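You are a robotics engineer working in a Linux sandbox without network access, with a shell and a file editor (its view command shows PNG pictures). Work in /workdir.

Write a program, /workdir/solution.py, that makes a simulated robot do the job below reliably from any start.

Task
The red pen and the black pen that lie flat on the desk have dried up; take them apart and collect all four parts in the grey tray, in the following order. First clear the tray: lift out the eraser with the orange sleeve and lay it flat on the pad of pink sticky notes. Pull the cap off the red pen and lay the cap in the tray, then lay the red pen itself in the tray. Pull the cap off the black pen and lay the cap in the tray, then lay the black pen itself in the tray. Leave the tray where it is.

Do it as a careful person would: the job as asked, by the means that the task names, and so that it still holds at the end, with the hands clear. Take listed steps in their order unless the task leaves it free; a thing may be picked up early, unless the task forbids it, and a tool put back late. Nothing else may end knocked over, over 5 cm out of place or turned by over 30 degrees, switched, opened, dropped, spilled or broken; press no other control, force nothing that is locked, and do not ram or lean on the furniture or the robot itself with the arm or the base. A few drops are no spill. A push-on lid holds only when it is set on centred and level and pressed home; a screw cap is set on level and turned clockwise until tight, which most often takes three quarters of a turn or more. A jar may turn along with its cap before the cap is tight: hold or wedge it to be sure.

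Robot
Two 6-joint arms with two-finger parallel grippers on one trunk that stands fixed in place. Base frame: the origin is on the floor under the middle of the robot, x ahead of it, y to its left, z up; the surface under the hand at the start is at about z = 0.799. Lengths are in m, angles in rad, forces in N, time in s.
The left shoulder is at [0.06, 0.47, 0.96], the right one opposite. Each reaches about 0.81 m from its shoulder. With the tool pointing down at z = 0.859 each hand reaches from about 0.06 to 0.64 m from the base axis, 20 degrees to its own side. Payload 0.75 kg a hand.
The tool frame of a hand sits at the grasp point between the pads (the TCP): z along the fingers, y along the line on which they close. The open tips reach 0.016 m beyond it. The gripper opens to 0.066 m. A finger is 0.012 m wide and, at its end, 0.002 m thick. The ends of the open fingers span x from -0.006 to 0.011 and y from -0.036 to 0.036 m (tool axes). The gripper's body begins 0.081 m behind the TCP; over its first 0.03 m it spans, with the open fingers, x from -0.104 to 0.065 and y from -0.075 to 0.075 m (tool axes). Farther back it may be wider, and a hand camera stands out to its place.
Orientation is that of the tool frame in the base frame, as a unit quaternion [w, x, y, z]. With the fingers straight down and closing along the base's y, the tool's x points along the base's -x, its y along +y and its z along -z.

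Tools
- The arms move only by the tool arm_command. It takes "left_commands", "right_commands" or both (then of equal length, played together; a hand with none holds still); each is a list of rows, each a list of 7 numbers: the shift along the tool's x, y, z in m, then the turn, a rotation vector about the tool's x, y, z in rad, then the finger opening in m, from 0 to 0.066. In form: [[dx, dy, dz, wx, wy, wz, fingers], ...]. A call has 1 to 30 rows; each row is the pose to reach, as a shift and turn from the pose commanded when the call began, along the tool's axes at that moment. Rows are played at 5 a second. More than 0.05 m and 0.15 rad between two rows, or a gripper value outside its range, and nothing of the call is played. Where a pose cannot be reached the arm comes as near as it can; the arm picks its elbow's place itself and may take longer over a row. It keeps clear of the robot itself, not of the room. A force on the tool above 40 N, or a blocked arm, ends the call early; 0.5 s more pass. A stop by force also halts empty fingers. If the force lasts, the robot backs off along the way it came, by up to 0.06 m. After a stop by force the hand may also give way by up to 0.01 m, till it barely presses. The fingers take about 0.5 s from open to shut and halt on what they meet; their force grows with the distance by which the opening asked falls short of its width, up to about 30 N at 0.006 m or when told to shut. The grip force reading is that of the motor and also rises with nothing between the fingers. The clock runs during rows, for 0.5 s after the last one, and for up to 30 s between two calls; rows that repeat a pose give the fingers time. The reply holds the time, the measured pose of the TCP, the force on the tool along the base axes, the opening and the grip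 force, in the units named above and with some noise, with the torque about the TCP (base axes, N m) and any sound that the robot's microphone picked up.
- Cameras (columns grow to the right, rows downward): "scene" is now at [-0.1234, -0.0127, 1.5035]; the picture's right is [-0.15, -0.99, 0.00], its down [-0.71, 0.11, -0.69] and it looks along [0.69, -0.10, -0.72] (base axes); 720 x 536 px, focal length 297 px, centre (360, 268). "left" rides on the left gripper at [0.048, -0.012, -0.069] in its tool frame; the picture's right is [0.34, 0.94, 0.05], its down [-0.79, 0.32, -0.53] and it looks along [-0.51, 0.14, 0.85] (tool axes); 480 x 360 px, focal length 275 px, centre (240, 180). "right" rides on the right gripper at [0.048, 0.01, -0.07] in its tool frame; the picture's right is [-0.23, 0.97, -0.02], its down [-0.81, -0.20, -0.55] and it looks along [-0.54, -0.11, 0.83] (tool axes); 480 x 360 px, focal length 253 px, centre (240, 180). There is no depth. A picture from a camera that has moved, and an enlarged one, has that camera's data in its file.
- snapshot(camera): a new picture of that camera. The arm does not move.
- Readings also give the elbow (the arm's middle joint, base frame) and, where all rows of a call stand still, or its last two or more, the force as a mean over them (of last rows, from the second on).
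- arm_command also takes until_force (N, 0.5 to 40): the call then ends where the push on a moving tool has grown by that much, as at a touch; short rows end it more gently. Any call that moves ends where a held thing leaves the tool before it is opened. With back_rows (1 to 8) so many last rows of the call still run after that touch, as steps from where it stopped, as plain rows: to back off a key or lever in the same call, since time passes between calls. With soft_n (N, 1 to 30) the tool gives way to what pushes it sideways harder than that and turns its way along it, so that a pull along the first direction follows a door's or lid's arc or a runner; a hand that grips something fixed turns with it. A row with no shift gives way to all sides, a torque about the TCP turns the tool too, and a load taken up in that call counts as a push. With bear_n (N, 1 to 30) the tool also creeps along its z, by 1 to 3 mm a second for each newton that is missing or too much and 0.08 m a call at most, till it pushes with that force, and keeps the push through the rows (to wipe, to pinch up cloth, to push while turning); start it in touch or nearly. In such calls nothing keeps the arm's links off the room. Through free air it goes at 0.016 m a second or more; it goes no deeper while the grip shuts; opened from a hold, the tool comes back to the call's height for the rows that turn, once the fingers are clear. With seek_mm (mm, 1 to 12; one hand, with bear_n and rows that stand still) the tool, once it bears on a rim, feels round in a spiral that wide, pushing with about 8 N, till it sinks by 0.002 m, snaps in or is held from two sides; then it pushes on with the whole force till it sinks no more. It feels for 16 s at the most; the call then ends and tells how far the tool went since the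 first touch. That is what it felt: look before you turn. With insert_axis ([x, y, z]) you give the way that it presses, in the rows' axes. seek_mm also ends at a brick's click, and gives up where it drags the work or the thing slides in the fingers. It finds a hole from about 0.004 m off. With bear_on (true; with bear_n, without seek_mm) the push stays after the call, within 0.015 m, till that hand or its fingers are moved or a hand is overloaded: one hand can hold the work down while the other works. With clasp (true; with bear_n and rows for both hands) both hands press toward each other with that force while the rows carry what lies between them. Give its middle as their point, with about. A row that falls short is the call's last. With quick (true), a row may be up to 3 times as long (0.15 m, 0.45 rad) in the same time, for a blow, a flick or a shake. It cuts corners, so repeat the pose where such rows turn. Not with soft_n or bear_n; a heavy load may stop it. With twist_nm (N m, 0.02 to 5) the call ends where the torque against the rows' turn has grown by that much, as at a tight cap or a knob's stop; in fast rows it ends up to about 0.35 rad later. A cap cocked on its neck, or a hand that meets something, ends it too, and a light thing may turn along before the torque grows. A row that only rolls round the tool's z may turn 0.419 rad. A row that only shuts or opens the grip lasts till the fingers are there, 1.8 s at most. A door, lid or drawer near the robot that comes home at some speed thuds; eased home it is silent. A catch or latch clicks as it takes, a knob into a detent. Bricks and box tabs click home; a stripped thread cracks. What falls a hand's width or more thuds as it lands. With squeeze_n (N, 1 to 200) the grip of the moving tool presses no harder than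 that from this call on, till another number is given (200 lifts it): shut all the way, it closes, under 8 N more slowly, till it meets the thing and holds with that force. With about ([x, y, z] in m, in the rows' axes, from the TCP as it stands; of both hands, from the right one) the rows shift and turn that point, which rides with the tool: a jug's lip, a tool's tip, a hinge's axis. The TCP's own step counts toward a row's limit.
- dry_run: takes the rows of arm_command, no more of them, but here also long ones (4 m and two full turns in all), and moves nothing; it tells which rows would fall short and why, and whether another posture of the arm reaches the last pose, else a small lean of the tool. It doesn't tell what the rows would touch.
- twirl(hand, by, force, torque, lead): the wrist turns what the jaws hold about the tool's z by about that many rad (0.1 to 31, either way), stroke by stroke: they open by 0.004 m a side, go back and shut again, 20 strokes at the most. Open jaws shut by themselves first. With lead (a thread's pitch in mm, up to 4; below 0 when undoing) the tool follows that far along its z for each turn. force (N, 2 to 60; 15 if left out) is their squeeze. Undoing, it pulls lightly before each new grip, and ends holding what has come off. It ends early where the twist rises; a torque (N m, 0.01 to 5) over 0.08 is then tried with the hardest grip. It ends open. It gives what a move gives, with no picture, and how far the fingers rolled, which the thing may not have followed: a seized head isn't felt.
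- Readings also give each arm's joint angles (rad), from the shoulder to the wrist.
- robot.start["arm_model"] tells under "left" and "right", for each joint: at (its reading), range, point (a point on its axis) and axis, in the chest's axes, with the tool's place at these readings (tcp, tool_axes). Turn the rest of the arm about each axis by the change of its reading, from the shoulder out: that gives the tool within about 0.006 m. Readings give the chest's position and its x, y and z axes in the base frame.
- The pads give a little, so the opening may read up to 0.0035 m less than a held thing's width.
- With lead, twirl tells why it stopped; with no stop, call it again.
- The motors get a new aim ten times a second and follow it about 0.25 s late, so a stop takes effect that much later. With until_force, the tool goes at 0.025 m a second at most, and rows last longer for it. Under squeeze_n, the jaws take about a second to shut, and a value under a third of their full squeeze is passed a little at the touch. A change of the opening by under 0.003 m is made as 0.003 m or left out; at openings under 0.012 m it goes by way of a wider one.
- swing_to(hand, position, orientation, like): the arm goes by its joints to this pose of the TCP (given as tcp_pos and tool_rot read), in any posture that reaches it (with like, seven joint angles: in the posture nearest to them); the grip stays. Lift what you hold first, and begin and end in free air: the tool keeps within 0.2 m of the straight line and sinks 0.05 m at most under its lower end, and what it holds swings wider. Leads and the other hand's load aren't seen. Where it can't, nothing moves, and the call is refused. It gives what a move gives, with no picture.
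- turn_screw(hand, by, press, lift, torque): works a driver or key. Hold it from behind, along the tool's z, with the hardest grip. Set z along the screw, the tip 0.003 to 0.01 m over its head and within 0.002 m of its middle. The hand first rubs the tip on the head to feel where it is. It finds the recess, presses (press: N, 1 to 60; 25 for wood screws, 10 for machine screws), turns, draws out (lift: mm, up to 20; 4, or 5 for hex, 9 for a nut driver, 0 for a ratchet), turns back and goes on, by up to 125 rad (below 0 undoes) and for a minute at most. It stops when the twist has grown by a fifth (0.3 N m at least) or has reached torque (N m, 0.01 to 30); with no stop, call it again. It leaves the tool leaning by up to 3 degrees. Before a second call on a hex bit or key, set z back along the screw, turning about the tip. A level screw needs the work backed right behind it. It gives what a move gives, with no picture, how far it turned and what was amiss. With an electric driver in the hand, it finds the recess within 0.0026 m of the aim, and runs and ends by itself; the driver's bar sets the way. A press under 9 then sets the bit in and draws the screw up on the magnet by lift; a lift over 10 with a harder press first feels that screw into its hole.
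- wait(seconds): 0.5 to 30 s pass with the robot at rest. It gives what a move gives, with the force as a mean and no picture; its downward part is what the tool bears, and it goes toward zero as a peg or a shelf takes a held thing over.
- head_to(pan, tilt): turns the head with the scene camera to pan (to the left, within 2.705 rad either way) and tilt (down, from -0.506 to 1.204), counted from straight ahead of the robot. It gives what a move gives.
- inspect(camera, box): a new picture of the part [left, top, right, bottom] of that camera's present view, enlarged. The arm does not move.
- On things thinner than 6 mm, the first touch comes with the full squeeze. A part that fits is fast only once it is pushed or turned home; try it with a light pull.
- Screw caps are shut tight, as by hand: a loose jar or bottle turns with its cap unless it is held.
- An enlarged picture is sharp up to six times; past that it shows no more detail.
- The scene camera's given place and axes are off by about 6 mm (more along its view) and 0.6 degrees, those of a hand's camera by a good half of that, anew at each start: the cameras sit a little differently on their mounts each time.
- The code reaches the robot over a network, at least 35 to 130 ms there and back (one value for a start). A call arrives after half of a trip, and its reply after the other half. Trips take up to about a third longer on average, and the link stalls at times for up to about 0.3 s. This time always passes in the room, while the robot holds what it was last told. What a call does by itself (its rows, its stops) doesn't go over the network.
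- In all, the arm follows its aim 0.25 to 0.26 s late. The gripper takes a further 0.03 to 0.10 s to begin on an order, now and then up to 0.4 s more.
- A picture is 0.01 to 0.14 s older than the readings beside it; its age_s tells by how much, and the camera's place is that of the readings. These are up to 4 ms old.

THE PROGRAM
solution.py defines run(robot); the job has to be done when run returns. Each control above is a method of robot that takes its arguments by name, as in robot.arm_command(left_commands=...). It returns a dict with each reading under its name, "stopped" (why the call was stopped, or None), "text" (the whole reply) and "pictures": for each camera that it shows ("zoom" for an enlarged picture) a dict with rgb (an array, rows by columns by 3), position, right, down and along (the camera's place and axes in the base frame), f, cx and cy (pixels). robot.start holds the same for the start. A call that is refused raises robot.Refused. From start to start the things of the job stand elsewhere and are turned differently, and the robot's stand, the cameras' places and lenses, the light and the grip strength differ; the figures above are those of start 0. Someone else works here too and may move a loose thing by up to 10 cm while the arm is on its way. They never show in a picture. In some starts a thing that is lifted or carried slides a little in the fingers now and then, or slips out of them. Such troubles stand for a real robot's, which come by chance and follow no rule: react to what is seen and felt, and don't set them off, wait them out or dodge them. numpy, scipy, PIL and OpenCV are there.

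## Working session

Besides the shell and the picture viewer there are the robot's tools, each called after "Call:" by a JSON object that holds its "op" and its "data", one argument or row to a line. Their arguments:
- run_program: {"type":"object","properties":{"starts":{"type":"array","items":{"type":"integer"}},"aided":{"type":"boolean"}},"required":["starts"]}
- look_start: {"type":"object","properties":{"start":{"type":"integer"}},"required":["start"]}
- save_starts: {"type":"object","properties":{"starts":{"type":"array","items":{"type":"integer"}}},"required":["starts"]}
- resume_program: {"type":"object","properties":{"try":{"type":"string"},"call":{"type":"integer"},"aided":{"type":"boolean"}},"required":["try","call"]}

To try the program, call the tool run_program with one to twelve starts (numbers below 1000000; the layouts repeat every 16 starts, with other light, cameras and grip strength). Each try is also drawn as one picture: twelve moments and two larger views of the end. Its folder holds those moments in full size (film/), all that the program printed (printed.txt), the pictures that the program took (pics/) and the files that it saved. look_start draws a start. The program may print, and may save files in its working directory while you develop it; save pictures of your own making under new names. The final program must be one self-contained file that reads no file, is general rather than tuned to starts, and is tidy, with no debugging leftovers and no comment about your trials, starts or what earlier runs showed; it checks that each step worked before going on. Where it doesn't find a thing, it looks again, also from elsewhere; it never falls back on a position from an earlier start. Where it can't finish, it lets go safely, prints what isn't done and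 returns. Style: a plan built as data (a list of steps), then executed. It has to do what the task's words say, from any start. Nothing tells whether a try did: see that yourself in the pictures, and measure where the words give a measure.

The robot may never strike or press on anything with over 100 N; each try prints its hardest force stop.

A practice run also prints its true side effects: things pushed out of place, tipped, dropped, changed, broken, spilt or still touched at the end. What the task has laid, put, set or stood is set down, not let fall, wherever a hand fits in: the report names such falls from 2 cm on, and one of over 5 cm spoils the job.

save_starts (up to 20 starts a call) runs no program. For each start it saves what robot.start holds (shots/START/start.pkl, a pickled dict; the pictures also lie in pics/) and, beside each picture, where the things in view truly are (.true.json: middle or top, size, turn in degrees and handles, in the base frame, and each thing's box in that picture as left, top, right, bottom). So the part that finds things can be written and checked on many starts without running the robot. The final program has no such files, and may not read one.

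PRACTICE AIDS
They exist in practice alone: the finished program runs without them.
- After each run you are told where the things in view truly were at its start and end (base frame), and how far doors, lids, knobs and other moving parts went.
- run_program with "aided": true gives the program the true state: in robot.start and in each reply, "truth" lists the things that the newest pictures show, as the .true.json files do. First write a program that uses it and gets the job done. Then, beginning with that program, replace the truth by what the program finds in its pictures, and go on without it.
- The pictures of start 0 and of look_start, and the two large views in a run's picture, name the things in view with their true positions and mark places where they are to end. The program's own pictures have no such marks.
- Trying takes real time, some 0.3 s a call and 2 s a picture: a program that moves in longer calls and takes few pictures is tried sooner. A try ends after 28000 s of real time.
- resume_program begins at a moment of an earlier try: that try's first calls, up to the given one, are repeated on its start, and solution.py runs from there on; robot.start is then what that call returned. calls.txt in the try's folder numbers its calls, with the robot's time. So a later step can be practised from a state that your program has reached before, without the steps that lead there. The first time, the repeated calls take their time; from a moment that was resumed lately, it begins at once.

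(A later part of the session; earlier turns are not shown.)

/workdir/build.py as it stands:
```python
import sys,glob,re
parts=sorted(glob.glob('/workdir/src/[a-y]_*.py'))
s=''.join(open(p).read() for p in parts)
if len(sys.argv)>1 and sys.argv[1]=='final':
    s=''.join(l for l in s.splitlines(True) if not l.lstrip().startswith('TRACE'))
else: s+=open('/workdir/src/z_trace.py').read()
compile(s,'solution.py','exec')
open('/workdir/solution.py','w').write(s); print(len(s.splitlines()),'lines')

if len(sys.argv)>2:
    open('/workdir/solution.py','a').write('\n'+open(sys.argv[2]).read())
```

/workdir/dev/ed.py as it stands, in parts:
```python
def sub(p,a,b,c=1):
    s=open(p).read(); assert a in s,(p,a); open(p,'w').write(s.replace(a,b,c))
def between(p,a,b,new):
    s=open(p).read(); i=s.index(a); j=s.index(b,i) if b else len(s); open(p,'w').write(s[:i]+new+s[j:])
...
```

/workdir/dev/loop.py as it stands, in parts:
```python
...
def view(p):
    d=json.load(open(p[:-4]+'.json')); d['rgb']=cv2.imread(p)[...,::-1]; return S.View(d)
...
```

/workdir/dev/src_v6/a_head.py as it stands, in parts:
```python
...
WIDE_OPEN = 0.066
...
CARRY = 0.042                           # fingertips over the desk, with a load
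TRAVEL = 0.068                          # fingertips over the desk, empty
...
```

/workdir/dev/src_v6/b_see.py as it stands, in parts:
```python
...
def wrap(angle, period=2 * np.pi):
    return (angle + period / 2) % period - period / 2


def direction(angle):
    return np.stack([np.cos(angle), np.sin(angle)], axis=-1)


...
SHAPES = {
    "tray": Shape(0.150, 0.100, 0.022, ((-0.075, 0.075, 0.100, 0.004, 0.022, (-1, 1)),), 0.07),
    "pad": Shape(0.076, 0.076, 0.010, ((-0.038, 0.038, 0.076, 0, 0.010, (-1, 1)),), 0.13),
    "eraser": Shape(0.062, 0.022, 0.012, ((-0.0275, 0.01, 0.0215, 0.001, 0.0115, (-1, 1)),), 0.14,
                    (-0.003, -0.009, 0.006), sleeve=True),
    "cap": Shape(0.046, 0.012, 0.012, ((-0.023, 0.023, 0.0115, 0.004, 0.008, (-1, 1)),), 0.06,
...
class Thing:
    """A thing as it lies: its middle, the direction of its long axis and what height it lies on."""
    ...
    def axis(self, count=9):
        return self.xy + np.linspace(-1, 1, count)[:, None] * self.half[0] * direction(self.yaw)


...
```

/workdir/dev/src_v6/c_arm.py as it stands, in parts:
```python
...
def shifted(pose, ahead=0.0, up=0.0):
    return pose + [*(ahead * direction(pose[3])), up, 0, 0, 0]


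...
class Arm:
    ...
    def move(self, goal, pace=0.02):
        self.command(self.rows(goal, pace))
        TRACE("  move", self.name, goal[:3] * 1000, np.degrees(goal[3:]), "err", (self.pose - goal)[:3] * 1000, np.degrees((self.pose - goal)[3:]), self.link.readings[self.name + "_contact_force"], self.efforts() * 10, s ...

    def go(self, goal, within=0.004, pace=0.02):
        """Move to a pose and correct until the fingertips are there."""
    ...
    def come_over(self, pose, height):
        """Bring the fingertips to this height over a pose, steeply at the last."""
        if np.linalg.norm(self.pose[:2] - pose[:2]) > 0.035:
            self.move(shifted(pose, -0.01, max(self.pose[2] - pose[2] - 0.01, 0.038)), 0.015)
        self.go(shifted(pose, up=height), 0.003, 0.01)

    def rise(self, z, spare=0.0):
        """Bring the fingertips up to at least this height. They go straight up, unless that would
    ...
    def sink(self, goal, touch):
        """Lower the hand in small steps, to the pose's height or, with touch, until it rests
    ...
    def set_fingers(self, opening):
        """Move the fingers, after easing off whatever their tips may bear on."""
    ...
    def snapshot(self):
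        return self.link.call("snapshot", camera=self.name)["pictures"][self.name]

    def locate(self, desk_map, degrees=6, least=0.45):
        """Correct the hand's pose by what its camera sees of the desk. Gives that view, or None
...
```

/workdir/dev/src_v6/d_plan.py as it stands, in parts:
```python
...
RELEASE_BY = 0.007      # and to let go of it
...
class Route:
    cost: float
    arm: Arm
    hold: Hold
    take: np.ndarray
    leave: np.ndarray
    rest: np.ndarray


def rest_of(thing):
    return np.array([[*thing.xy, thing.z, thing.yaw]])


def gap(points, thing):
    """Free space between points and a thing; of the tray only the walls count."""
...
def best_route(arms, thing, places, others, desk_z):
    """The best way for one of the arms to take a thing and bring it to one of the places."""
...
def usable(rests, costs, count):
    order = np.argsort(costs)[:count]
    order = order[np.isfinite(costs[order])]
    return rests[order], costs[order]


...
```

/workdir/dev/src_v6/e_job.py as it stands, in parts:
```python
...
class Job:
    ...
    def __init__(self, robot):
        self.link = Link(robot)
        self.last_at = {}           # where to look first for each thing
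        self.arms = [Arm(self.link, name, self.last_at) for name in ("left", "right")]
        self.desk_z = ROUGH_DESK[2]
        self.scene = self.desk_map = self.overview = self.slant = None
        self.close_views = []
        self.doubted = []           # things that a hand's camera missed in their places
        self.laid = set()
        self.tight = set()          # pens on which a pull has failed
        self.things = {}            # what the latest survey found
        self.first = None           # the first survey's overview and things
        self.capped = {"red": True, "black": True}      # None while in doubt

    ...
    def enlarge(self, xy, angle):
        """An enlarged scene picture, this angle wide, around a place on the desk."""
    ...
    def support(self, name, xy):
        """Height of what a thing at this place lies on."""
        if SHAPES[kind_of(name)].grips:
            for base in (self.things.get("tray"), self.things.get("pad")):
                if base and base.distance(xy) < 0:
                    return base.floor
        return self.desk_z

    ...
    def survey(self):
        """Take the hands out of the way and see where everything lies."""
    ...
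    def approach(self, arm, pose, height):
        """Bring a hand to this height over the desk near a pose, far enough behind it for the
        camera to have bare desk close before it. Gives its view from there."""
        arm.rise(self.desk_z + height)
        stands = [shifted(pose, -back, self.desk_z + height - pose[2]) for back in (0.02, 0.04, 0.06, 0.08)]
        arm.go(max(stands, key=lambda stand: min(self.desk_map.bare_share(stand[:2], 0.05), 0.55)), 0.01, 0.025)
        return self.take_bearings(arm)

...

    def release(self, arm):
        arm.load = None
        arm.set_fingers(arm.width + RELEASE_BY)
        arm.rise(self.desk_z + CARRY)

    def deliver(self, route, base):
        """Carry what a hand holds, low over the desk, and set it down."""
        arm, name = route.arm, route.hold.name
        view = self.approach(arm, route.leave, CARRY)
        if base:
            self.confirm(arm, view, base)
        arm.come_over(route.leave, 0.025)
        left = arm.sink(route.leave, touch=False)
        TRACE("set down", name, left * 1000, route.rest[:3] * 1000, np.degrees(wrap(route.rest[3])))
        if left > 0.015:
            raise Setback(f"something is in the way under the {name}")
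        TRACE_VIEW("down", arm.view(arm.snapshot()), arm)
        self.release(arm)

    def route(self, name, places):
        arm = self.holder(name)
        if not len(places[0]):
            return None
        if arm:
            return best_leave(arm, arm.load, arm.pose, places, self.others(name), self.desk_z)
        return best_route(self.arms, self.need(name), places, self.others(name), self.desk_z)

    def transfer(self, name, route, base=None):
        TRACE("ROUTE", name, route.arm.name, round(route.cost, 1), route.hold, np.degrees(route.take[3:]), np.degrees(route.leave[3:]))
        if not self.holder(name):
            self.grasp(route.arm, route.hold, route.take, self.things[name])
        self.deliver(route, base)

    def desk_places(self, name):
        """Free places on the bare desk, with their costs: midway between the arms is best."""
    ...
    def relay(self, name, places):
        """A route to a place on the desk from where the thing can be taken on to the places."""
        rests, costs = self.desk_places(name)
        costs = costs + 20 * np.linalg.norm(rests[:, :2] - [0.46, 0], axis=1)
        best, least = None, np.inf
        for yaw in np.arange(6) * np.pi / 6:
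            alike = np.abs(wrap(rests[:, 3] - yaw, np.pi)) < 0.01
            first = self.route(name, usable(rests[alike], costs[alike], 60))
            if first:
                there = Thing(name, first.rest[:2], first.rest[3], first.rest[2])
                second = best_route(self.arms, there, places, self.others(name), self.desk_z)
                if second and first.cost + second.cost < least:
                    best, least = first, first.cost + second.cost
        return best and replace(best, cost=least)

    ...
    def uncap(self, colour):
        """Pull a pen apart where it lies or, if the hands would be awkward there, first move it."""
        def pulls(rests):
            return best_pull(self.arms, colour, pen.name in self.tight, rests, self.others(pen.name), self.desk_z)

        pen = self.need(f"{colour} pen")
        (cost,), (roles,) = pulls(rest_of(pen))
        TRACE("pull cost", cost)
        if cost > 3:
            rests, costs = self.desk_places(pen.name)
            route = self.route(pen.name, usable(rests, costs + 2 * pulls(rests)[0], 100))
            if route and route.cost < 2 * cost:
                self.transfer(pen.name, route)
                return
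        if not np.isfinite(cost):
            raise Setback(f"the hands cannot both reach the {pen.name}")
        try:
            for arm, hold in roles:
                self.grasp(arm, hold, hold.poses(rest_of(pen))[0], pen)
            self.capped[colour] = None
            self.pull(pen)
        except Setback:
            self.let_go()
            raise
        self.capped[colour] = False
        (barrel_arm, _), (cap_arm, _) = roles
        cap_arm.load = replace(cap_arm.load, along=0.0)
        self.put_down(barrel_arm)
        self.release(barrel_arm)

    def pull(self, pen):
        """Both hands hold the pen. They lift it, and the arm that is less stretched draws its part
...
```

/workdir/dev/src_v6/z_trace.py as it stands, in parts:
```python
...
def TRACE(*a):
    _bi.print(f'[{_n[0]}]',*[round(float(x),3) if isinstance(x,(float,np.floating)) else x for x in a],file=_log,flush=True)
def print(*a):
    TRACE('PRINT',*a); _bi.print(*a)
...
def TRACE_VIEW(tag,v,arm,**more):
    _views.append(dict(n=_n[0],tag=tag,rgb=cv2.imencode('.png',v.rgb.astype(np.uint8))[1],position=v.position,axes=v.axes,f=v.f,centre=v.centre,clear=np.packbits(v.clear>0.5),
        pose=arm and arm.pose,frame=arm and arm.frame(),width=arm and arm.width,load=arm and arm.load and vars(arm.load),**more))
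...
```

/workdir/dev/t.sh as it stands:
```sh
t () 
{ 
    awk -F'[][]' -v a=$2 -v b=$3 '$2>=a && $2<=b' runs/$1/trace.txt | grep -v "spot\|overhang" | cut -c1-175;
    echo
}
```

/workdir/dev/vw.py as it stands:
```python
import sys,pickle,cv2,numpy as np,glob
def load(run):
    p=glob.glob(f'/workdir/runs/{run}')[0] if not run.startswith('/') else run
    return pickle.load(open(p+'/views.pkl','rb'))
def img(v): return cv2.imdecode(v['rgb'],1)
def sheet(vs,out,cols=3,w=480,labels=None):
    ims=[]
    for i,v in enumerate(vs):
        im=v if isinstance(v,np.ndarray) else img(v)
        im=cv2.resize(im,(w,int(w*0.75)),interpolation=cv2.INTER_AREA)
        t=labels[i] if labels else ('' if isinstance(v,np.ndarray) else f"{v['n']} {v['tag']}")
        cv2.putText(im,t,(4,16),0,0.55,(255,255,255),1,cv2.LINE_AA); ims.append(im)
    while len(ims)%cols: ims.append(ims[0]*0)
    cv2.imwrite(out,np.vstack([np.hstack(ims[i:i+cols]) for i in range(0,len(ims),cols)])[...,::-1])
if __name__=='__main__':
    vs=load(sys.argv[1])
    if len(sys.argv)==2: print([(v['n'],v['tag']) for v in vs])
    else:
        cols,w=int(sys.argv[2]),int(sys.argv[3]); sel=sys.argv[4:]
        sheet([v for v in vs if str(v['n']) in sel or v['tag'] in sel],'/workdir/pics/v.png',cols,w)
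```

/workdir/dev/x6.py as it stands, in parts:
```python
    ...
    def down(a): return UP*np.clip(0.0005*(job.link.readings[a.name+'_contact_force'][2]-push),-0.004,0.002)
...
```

View /workdir/pics/v.png

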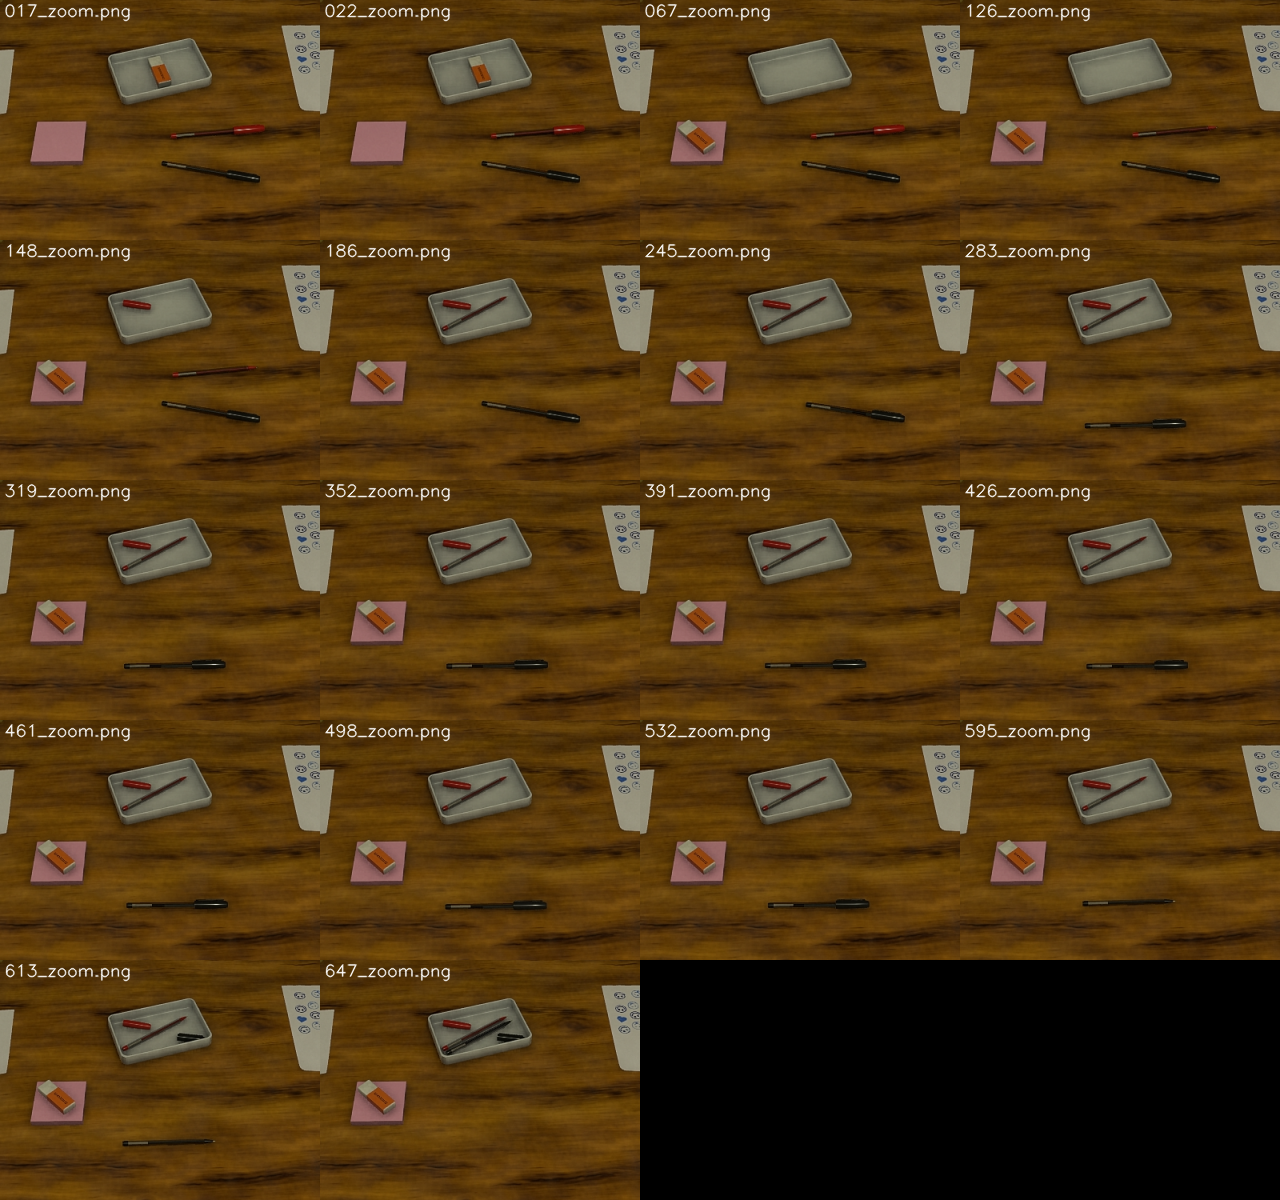

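```bash
cd /workdir && cat dev/ed.py src/z_trace.py; cat dev/x8.py | head -60; ls shots | wc -l; python3 - <<'E'
import glob,json
hs=[]
for p in glob.glob('/workdir/shots/*/pics/*scene.true.json'):
    T=json.load(open(p))
    T=T if isinstance(T,list) else T.get('things',T)
    e=[t for t in T if t.get('name')=='eraser']
    if e: hs.append(e[0].get('size'))
print(len(hs), sorted(round(h[2],4) for h in hs)[::6], max(h[2] for h in hs))
E
```

```text
def sub(p,a,b,c=1):
    s=open(p).read(); assert a in s,(p,a); open(p,'w').write(s.replace(a,b,c))
def between(p,a,b,new):
    s=open(p).read(); i=s.index(a); j=s.index(b,i) if b else len(s); open(p,'w').write(s[:i]+new+s[j:])
A,B,C,D,E,Z=['/workdir/src/'+n+'.py' for n in 'a_head b_see c_arm d_plan e_job z_trace'.split()]


import pickle as _pk, builtins as _bi
np.set_printoptions(precision=1, suppress=True, linewidth=250, legacy='1.25')
_log=open('trace.txt','w'); _views=[]; _n=[0]; _calls=[]
def TRACE(*a):
    _bi.print(f'[{_n[0]}]',*[round(float(x),3) if isinstance(x,(float,np.floating)) else x for x in a],file=_log,flush=True)
def print(*a):
    TRACE('PRINT',*a); _bi.print(*a)
def TRACE_CALL(c,k,o):
    _n[0]+=1
    _calls.append((c,k,{a:b for a,b in o.items() if a!='pictures'}))
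    extra=[l for l in o['text'].split('\n') if not l.startswith(('t:','left_','right_','chest','head pan','left joints','right joints','taken')) and 'times;' not in l and 'stops so far' not in l]
    if extra or o.get('stopped'): TRACE('NOTE',c,o.get('stopped'),[e for e in extra if e!=o.get('stopped')])
def TRACE_VIEW(tag,v,arm,**more):
    _views.append(dict(n=_n[0],tag=tag,rgb=cv2.imencode('.png',v.rgb.astype(np.uint8))[1],position=v.position,axes=v.axes,f=v.f,centre=v.centre,clear=np.packbits(v.clear>0.5),
        pose=arm and arm.pose,frame=arm and arm.frame(),width=arm and arm.width,load=arm and arm.load and vars(arm.load),**more))
_run=run
def run(robot):
    _calls.append(('start',{},{a:b for a,b in robot.start.items() if a!='pictures'}))
    try: _run(robot)
    finally: _pk.dump(_views,open('views.pkl','wb')); _pk.dump(_calls,open('log.pkl','wb'))
_init=Job.__init__
def _i(self,robot):
    _init(self,robot); self.tight={'red pen','black pen'}
Job.__init__=_i
100
100 [0.011, 0.011, 0.011, 0.011, 0.011, 0.011, 0.011, 0.011, 0.011, 0.012, 0.012, 0.012, 0.012, 0.012, 0.012, 0.012, 0.012] 0.012
```

```bash
cd /workdir && PYTHONPATH=dev python3 - <<'E'
from ed import *
sub(D,'''    rest: np.ndarray


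def rest_of''','''    rest: np.ndarray

    @property
    def result(self):
        return Thing(self.hold.name, self.rest[:2], self.rest[3], self.rest[2])


def rest_of''')
sub(E,'''                there = Thing(name, first.rest[:2], first.rest[3], first.rest[2])
                second = best_route(self.arms, there, places,''','''                second = best_route(self.arms, first.result, places,''')
sub(E,'''        self.things = {}            # what the latest survey found
''','''        self.pull_place = None      # where a pen was put for the coming pull
        self.things = {}            # what the latest survey found
''')
sub(E,'''        if cost > 3:
            rests, costs = self.desk_places(pen.name)''','''        arranged = self.pull_place and np.abs(pen.axis() - self.pull_place.axis()).max() < 0.015
        if cost > 3 and not (arranged and np.isfinite(cost)):
            rests, costs = self.desk_places(pen.name)''')
sub(E,'''                self.transfer(pen.name, route)
                return
''','''                self.pull_place = route.result
                self.transfer(pen.name, route)
                return
''')
sub(E,'''            self.capped[colour] = None
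            self.pull(pen)''','''            self.capped[colour] = self.pull_place = None
            self.pull(pen)''')
sub(E,'''    def release(self, arm):
        arm.load = None
        arm.set_fingers(arm.width + RELEASE_BY)
        arm.rise''','''    def release(self, arm):
        """Let go of what has been set down. An eraser that feels narrow stands on its edge: the
        fingertips tip it over on their way up."""
        eraser = SHAPES["eraser"]
        on_edge = arm.load.name == "eraser" and arm.width < 1.25 * eraser.height
        arm.load = None
        arm.set_fingers(arm.width + RELEASE_BY)
        if on_edge:
            pose = arm.pose
            pose[2] = self.support("eraser", pose[:2]) + (eraser.height + eraser.width) / 2
            arm.go(pose, 0.003, 0.005)
            TRACE_VIEW("edge", arm.view(arm.snapshot()), arm)
            pose[:2] += 1.2 * eraser.width * direction(pose[3] + np.pi / 2)
            arm.move(pose, 0.005)
            TRACE_VIEW("edge", arm.view(arm.snapshot()), arm)
        arm.rise''')
E
cat > dev/x9.py <<'E'
PLAN=PLAN[:1]
_prep=Job.prepare
def _p(self):
    _prep(self)
    rests,costs=self.desk_places('eraser')
    best=None
    for arm in self.arms:
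        towards=rests[:,:2]-arm.shoulder[:2]; h=np.arctan2(towards[:,1],towards[:,0])
        r=self.route('eraser',usable(rests,costs+50*np.cos(rests[:,3]-h)**2+60*np.linalg.norm(towards,axis=1),100))
        if r and (best is None or r.cost<best[0].cost): best=(r,arm)
    self.transfer('eraser',best[0]); arm=best[1]
    self.survey()
    e=self.things['eraser']; t=e.xy-arm.shoulder[:2]; h=np.arctan2(t[1],t[0])
    h=h+wrap(e.yaw+np.pi/2-h,np.pi)
    pose=np.r_[e.xy,self.desk_z+0.004,h,0,-0.65]
    arm.opening=WIDE_OPEN
    self.approach(arm,np.r_[pose[:5],0],TRAVEL)
    arm.go(shifted(pose,up=0.04),0.004); arm.locate(self.desk_map)
    pose=shifted(pose,-0.006)
    arm.come_over(pose,0.017); arm.sink(pose,touch=False); arm.set_fingers(0)
    TRACE('ENDS',arm.width); self.enlarge(e.xy,0.38)
    arm.go(shifted(pose,up=0.03),0.006)
    pose[5]=0.82
    arm.go(shifted(pose,up=0.03),0.006)
    arm.sink(shifted(pose,up=0.002),touch=False); self.enlarge(e.xy,0.38)
    arm.set_fingers(WIDE_OPEN); arm.rise(self.desk_z+TRAVEL)
Job.prepare=_p
E
python3 build.py exp dev/x9.py
```

```text
1525 lines
```

Call:
{"op": "run_program", "data": {
  "starts": [204,205,209],
  "aided": true
}}

```text
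start 204: the program ran to its end; ended at 37 s after 21 calls; force stops 0; side effects: none; picture: runs/037_start204/film.png
truly, at the start (base frame, m): eraser middle [0.654, 0.086, 0.815], turned -2.0 degrees; pink sticky notes middle [0.428, 0.181, 0.81], turned -74.0 degrees; red pen middle [0.536, 0.006, 0.811], turned 3.0 degrees; grey stamp tray middle [0.654, 0.086, 0.816], turned -2.0 degrees; grey stamp tray top [0.654, 0.086, 0.809], turned -2.0 degrees; black pen middle [0.47, 0.002, 0.811], turned 6.0 degrees; black pen cap middle [0.476, -0.05, 0.812], turned 6.0 degrees; red pen cap middle [0.539, -0.046, 0.812], turned 3.0 degrees; blank white sheet middle [0.606, 0.438, 0.806], its own corners [[0.515, 0.529, 0.808], [0.55, 0.322, 0.809], [0.696, 0.347, 0.806], [0.661, 0.554, 0.806]], 100% lying open; stamped sheet middle [0.701, -0.229, 0.806], its own corners [[0.593, -0.133, 0.808], [0.609, -0.345, 0.806], [0.812, -0.327, 0.809], [0.791, -0.113, 0.806]], 100% lying open
truly, at the end (base frame, m): eraser middle [0.661, 0.116, 0.815], turned -1.0 degrees; pink sticky notes middle [0.428, 0.181, 0.81], turned -74.0 degrees; red pen middle [0.536, 0.006, 0.811], turned 3.0 degrees; grey stamp tray middle [0.654, 0.086, 0.816], turned -2.0 degrees; grey stamp tray top [0.654, 0.086, 0.809], turned -2.0 degrees; black pen middle [0.47, 0.002, 0.811], turned 6.0 degrees; red pen cap middle [0.539, -0.046, 0.812], turned 3.0 degrees; black pen cap middle [0.476, -0.05, 0.812], turned 6.0 degrees; blank white sheet middle [0.606, 0.438, 0.806], its own corners [[0.515, 0.529, 0.808], [0.55, 0.322, 0.809], [0.696, 0.347, 0.806], [0.661, 0.554, 0.806]], 100% lying open; red ink pad lid middle [0.759, 0.406, 0.817], turned to -0.0 degrees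 (shut 0.0, open 178.0); red ink pad middle [0.76, 0.405, 0.81], turned -42.0 degrees; stamped sheet middle [0.701, -0.229, 0.806], its own corners [[0.593, -0.133, 0.808], [0.609, -0.345, 0.806], [0.812, -0.327, 0.809], [0.791, -0.113, 0.806]], 100% lying open
truly, parts that move: red ink pad lid turns from 0 (shut) to 178 (open) degrees: -0 at the start, -0 to -0 on the way, -0 at the end; violet ink pad lid turns from 0 (shut) to 178 (open) degrees: -0 at the start, -0 to -0 on the way, -0 at the end
the eraser does not show where it was
Not done: lay the eraser on the pad

start 205: the program ran to its end; ended at 84 s after 69 calls; force stops 0; side effects: none; picture: runs/037_start205/film.png
truly, at the start (base frame, m): eraser middle [0.592, -0.062, 0.802], turned -2.0 degrees; pink sticky notes middle [0.346, 0.123, 0.798], turned 169.0 degrees; red pen middle [0.463, -0.113, 0.798], turned -16.0 degrees; grey stamp tray middle [0.592, -0.062, 0.804], turned -2.0 degrees; grey stamp tray top [0.592, -0.062, 0.797], turned -2.0 degrees; black pen middle [0.389, -0.095, 0.798], turned -13.0 degrees; black pen cap middle [0.378, -0.146, 0.799], turned -13.0 degrees; red pen cap middle [0.45, -0.163, 0.799], turned -16.0 degrees; blank white sheet middle [0.603, 0.293, 0.793], its own corners [[0.531, 0.399, 0.796], [0.527, 0.19, 0.797], [0.675, 0.187, 0.793], [0.679, 0.397, 0.793]], 100% lying open; stamped sheet middle [0.574, -0.38, 0.793], its own corners [[0.486, -0.265, 0.795], [0.463, -0.477, 0.793], [0.666, -0.497, 0.796], [0.685, -0.283, 0.793]], 100% lying open; violet ink pad lid middle [0.487, -0.556, 0.805], turned to -0.0 degrees (shut 0.0, open 178.0); violet ink pad middle [0.488, -0.557, 0.798], turned -96.0 degrees; red ink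 pad lid middle [0.757, 0.341, 0.805], turned to -0.0 degrees (shut 0.0, open 178.0); red ink pad middle [0.758, 0.34, 0.798], turned -63.0 degrees
truly, at the end (base frame, m): eraser middle [0.447, 0.13, 0.798], turned 46.0 degrees; pink sticky notes middle [0.346, 0.123, 0.798], turned 169.0 degrees; red pen middle [0.463, -0.113, 0.798], turned -16.0 degrees; grey stamp tray middle [0.592, -0.062, 0.804], turned -2.0 degrees; grey stamp tray top [0.592, -0.062, 0.797], turned -2.0 degrees; black pen middle [0.389, -0.095, 0.798], turned -13.0 degrees; blank white sheet middle [0.603, 0.293, 0.793], its own corners [[0.531, 0.399, 0.796], [0.527, 0.19, 0.797], [0.675, 0.187, 0.793], [0.679, 0.397, 0.793]], 100% lying open; black pen cap middle [0.378, -0.146, 0.799], turned -13.0 degrees; red pen cap middle [0.45, -0.163, 0.799], turned -16.0 degrees; violet ink pad lid middle [0.487, -0.556, 0.805], turned to -0.0 degrees (shut 0.0, open 178.0); violet ink pad middle [0.488, -0.557, 0.798], turned -96.0 degrees; red ink pad lid middle [0.757, 0.341, 0.805], turned to -0.0 degrees (shut 0.0, open 178.0); red ink pad middle [0.758, 0.34, 0.798], turned -63.0 degrees; stamped sheet middle [0.574, -0.38, 0.793], its own corners [[0.486, -0.265, 0.795], [0.463, -0.477, 0.793], [0.666, -0.497, 0.796], [0.685, -0.283, 0.793]], 100% lying open; cream stamp middle [0.593, -0.553, 0.812], turned 50.0 degrees; cream stamp cap middle [0.593, -0.553, 0.798], turned 50.0 degrees
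truly, parts that move: violet ink pad lid turns from 0 (shut) to 178 (open) degrees: -0 at the start, -0 to -0 on the way, -0 at the end; red ink pad lid turns from 0 (shut) to 178 (open) degrees: -0 at the start, -0 to -0 on the way, -0 at the end
the left hand did not get where it was sent
Not done: lay the eraser on the pad

start 209: the program ran to its end; ended at 170 s after 146 calls; force stops 0; side effects: none; picture: runs/037_start209/film.png
truly, at the start (base frame, m): eraser middle [0.595, -0.019, 0.813], turned 19.0 degrees; pink sticky notes middle [0.422, 0.062, 0.809], turned -59.0 degrees; red pen middle [0.452, -0.08, 0.809], turned -8.0 degrees; grey stamp tray middle [0.595, -0.019, 0.815], turned 19.0 degrees; grey stamp tray top [0.595, -0.019, 0.808], turned 19.0 degrees; black pen middle [0.381, -0.084, 0.809], turned 12.0 degrees; black pen cap middle [0.392, -0.135, 0.81], turned 12.0 degrees; red pen cap middle [0.446, -0.131, 0.81], turned -8.0 degrees; stamped sheet middle [0.618, -0.333, 0.804], its own corners [[0.518, -0.229, 0.806], [0.518, -0.441, 0.804], [0.722, -0.439, 0.807], [0.717, -0.224, 0.804]], 100% lying open; blank white sheet middle [0.574, 0.34, 0.804], its own corners [[0.49, 0.437, 0.807], [0.51, 0.228, 0.808], [0.657, 0.242, 0.804], [0.638, 0.451, 0.804]], 100% lying open; violet ink pad lid middle [0.553, -0.527, 0.816], turned to -0.0 degrees (shut 0.0, open 178.0); violet ink pad middle [0.553, -0.528, 0.809], turned -133.0 degrees
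truly, at the end (base frame, m): eraser middle [0.422, 0.058, 0.824], turned 76.0 degrees; pink sticky notes middle [0.422, 0.062, 0.809], turned -59.0 degrees; red pen middle [0.452, -0.08, 0.809], turned -8.0 degrees; grey stamp tray middle [0.595, -0.02, 0.815], turned 19.0 degrees; grey stamp tray top [0.595, -0.02, 0.808], turned 19.0 degrees; black pen middle [0.381, -0.084, 0.809], turned 12.0 degrees; violet ink pad lid middle [0.553, -0.527, 0.816], turned to -0.0 degrees (shut 0.0, open 178.0); violet ink pad middle [0.553, -0.528, 0.809], turned -133.0 degrees; yellow slip middle [0.539, 0.568, 0.804], its own corners [[0.489, 0.644, 0.807], [0.485, 0.496, 0.804], [0.59, 0.493, 0.807], [0.594, 0.641, 0.804]], 100% lying open; blank white sheet middle [0.574, 0.34, 0.804], its own corners [[0.49, 0.437, 0.807], [0.51, 0.228, 0.808], [0.657, 0.242, 0.804], [0.638, 0.451, 0.804]], 100% lying open; black pen cap middle [0.392, -0.135, 0.81], turned 12.0 degrees; stamped sheet middle [0.618, -0.333, 0.804], its own corners [[0.518, -0.229, 0.806], [0.518, -0.441, 0.804], [0.722, -0.439, 0.807], [0.717, -0.224, 0.804]], 100% lying open; red pen cap middle [0.446, -0.131, 0.81], turned -8.0 degrees; cream stamp middle [0.662, -0.591, 0.823], turned 72.0 degrees; cream stamp cap middle [0.662, -0.591, 0.809], turned 72.0 degrees
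truly, parts that move: violet ink pad lid turns from 0 (shut) to 178 (open) degrees: -0 at the start, -0 to -0 on the way, -0 at the end; red ink pad lid turns from 0 (shut) to 178 (open) degrees: -0 at the start, -0 to -0 on the way, -0 at the end
Trying to lay the eraser on the pad: the left hand did not get where it was sent
Done: the eraser lies on the pad and the four parts lie in the tray.
```

```bash
cd /workdir && source dev/t.sh; t 037_start209 118 146; grep "spot eraser" runs/037_start209/trace.txt; t 037_start205 60 70; python3 dev/vw.py 037_start209
```

```text
[118] grasped Hold(name='eraser', along=-0.003, skew=3.141592653589793, lean=0.4363323129985824, width=0.019648709179600588) 0.01 32.6 -1.799 [ 0.1 -0.8  0. ]
[120]   move left [344.  142.2 848.7] [-145.4    0.3   25. ] err [ 0.5 -0.3 -4.2] [ 0.1  0.1 -0.2] [0.0, 0.2, -9.4] [ 9.7 12.1] 0.01
[121]   move left [420.7 130.9 848.7] [-103.    0.   25.] err [-3.1  1.2 -1. ] [-0.5 -0.5  0.1] [-13.5, 9.2, 1.5] [-8.6  8.7] 0.01
[122] align 0.82 [-0.3  0.   0.2] [-1.2  2.4  0.6] 2
[122] still there? pad 0.795 0.5 [0. 0.]
[123]   move left [409.4  82.2 856.7] [-103.    0.   25.] err [ 3.2  0.4 -0.9] [0.5 0.4 0.3] [-14.3, 12.6, 0.5] [-8.4  9.8] 0.01
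[124]   move left [407.2  72.4 843.7] [-103.    0.   25.] err [-0.8  0.5  1. ] [-0.3 -0.3 -0.1] [-13.2, 12.8, 2.1] [-9.9  7.5] 0.01
[125]   move left [406.4  73.  840.7] [-103.3   -0.3   24.9] err [ 0.2 -1.  -0.8] [ 0.   0.2 -0. ] [3.9, -1.8, 5.2] [ -9.2 -11.2] 0.01
[126]   move left [406.6  72.  835.9] [-103.2   -0.1   24.9] err [-0.1  0.   0.1] [ 0.1 -0.1 -0.1] [2.8, -1.1, 5.4] [ -9.8 -10.7] 0.01
[127]   move left [406.5  72.  832. ] [-103.2   -0.2   24.8] err [0.2 0.1 0.9] [-0.1  0.   0. ] [3.0, -1.6, 5.3] [ -9.6 -10.9] 0.01
[128]   move left [406.7  72.1 828.9] [-103.3   -0.2   24.8] err [-0.7  0.3 -0.1] [-0.2  0.  -0. ] [2.5, -1.9, 5.3] [ -9.6 -10.7] 0.01
[129]   move left [406.   72.4 824.8] [-103.4   -0.1   24.8] err [ 0.4 -0.4  0. ] [0. 0. 0.] [3.1, -2.0, 5.4] [ -9.7 -11.2] 0.01
[130]   move left [406.4  72.  820.8] [-103.4   -0.1   24.8] err [0.  0.  0.1] [0. 0. 0.] [2.4, -1.5, 5.8] [-10.5 -11.2] 0.01
[131]   move left [406.4  72.  818.7] [-103.4   -0.1   24.8] err [ 0.1 -0.1 -1. ] [0. 0. 0.] [3.4, -1.6, 5.3] [ -9.6 -11.1] 0.01
[131] set down eraser -1.013 [407.8  75.3 816.2] 76.973
[134]   move left [406.6  72.2 833.2] [-103.3   -0.2   24.7] err [-1.4  0.4 -3.6] [-0.  -0.5 -0.1] [0.0, 0.4, -9.0] [10.1 12. ] 0.017
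[135]   move left [406.6  72.2 833.2] [-103.3   -0.2   24.7] err [-0.2 -0.3  1.2] [-0.1 -0.1  0.1] [6.3, -5.5, -7.0] [9.  3.5] 0.017
[137]   move left [432.3  66.2 833.2] [-103.3   -0.2   24.7] err [ 1.7 -0.7  2.7] [0.3 0.6 0.3] [-18.2, 14.2, 0.9] [-8.8 10.5] 0.017
[139]   move left [434.   65.5 848.7] [-103.     0.4   25. ] err [ 1.4  0.1 -4.4] [-0.2 -0.4 -0.2] [0.2, -0.1, -10.0] [12.3 13.8] 0.017
[140]   move left [435.4  65.6 874.7] [-103.1   -0.    24.8] err [-0.4  0.3  0.1] [-0.1  0.   0. ] [0.0, -0.2, -9.2] [11.1 12.9] 0.017
[141]   move left [280.  470.  996.7] [-40.1   0.    0. ] err [ 0.7 -6.7 16.5] [ 0.1 -1.4  1.8] [7.5, -1.2, -3.2] [5.2 2.7] 0.017
[146] PRINT Done: the eraser lies on the pad and the four parts lie in the tray.

[16]    spot eraser (array([572.9,  -2.8]), 19, 0.86, 0.87)
[16]    spot eraser (array([572.9,  -1.4]), 18, 0.93, 1.0)
[63]    spot eraser (array([350.1, 139.8]), 45, 0.91, 0.92)
[103]    spot eraser (array([346.4, 144.7]), 35, 0.89, 0.57)
[103]    spot eraser (array([345.5, 144.6]), 46, 0.86, 0.68)
[103]    spot eraser (array([346.4, 144.7]), 35, 0.89, 0.57)
[103]    spot eraser (array([ 331.5, -348.4]), -95, 0.86, 0.27)
[104]    spot eraser (array([ 333.2, -335.5]), -87, 0.93, 0.19)
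[104]    spot eraser (array([ 453. , -110.3]), 82, 0.86, 0.27)
[105]    spot eraser (array([447. , -84.1]), -96, 0.88, 0.14)
[105]    spot eraser (array([447. , -84.1]), -96, 0.88, 0.14)
[144]    spot eraser (array([409.5,  71.8]), 77, 0.89, 1.0)
[62]   move left [433.1 151.6 859.5] [-43.8   0.    0. ] err [ -5.1   4.3 -15.5] [-0.2  0.8 -1.2] [-14.2, 14.9, -0.2] [-7.9 11.6] 0.066
[63]   move left [433.1 151.6 859.5] [-43.8   0.    0. ] err [-0.8 -0.8 -3.2] [ 0.3  0.  -0.4] [-0.5, -0.4, -8.8] [ 9.8 12.1] 0.066
[64] align 0.8 [-0.  -0.   0.1] [-3.4  3.9 -2.3] 2
[65] NOTE arm_command None ['left hand out of reach, approached as far as the arm can: row 7 (row 7: joint 2 at its end (1 is at the shoulder); short by 0.007 m and 0.087 rad)
[65]   move left [447.6 137.8 835.5] [-43.8   0.  -37.2] err [-6.5  6.2  7.8] [-0.1 -0.2 14.6] [-8.0, 7.7, 2.6] [-9.5 -6.8] 0.066
[66] NOTE arm_command None ['left hand out of reach, approached as far as the arm can: row 1 (row 1: joint 2 at its end (1 is at the shoulder); short by 0.004 m and 0.035 rad)
[66]   move left [447.6 137.8 835.5] [-43.8   0.  -37.2] err [-7.5  6.4  4.9] [-0.2 -0.2 14. ] [3.6, -3.4, 0.6] [-2.7 -1. ] 0.066
[67] NOTE arm_command None ['left hand out of reach, approached as far as the arm can: row 1 (row 1: joint 2 at its end (1 is at the shoulder); short by 0.007 m and 0.052 rad)
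[67]   move left [447.6 137.8 835.5] [-43.8   0.  -37.2] err [-8.7  7.6 -0.8] [-0.3 -0.1 13.4] [6.1, -6.5, 0.4] [-1.7 -0.4] 0.066
[68] NOTE arm_command None ['left hand out of reach, approached as far as the arm can: row 1 (row 1: joint 2 at its end (1 is at the shoulder); short by 0.006 m and 0.052 rad)
[68]   move left [447.6 137.8 835.5] [-43.8   0.  -37.2] err [-8.6  7.2  6.8] [-0.1 -0.  13.7] [-8.4, 7.6, 2.1] [-8.7 -6.3] 0.066
[69] NOTE arm_command None ['left hand out of reach, approached as far as the arm can: row 1 (row 1: joint 2 at its end (1 is at the shoulder); short by 0.004 m and 0.035 rad)
[69]   move left [447.6 137.8 835.5] [-43.8   0.  -37.2] err [-8.6  7.2  6.3] [-0.1 -0.  13.7] [-8.0, 7.5, 2.0] [-8.4 -6. ] 0.066
[69] PRINT the left hand did not get where it was sent
[69] PRINT Not done: lay the eraser on the pad

[(7, 'zoom'), (9, 'left'), (12, 'right'), (14, 'zoom'), (15, 'zoom'), (16, 'zoom'), (17, 'zoom'), (18, 'zoom'), (21, 'right'), (21, 'check'), (24, 'check'), (40, 'held'), (43, 'right'), (54, 'down'), (60, 'zoom'), (61, 'zoom'), (62, 'zoom'), (63, 'zoom'), (64, 'zoom'), (65, 'zoom'), (68, 'left'), (70, 'left'), (78, 'zoom'), (91, 'zoom'), (100, 'zoom'), (101, 'zoom'), (102, 'zoom'), (103, 'zoom'), (104, 'zoom'), (105, 'zoom'), (106, 'zoom'), (108, 'left'), (108, 'check'), (110, 'check'), (119, 'held'), (122, 'left'), (122, 'check'), (132, 'down'), (136, 'edge'), (138, 'edge'), (142, 'zoom'), (143, 'zoom'), (144, 'zoom'), (145, 'zoom'), (146, 'zoom')]
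```

```bash
cd /workdir && python3 dev/vw.py 037_start209 3 420 103 119 132 136 138 144
```

```text
(no output)
```

View /workdir/pics/v.png

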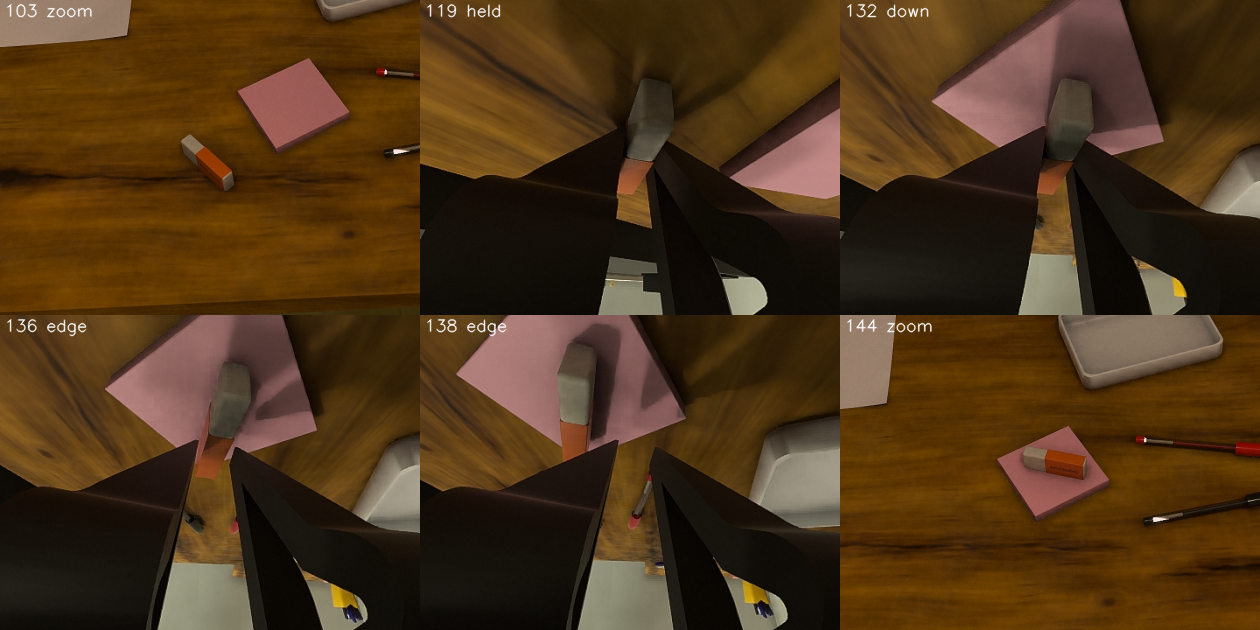

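```bash
cd /workdir && PYTHONPATH=dev python3 - <<'E'
from ed import *
between(E,'    def release(self, arm):','    def deliver(','''    def release(self, arm):
        on_edge = arm.load.name == "eraser" and arm.width < 1.25 * SHAPES["eraser"].height
        arm.load = None
        arm.set_fingers(arm.width + RELEASE_BY)
        if on_edge:
            self.tip_over(arm, "eraser")
        arm.rise(self.desk_z + CARRY)

    def tip_over(self, arm, name):
        """Push a thing that stands on its edge between the fingers onto its broad face."""
        shape, pose = SHAPES[name], arm.pose
        pose[2] = self.support(name, pose[:2]) + 0.55 * shape.width
        arm.opening = 2 * shape.width
        arm.go(pose, 0.003, 0.005)
        TRACE_VIEW("edge", arm.view(arm.snapshot()), arm)
        pose[:2] += (arm.opening + shape.height) / 2 * direction(pose[3] + np.pi / 2)
        arm.move(pose, 0.005)
        TRACE_VIEW("edge", arm.view(arm.snapshot()), arm)

''')
sub('dev/x9.py','-0.65]','-0.55]')
sub('dev/x9.py','pose[5]=0.82','pose[5]=0.85')
E
python3 build.py exp dev/x9.py
```

```text
1527 lines
```

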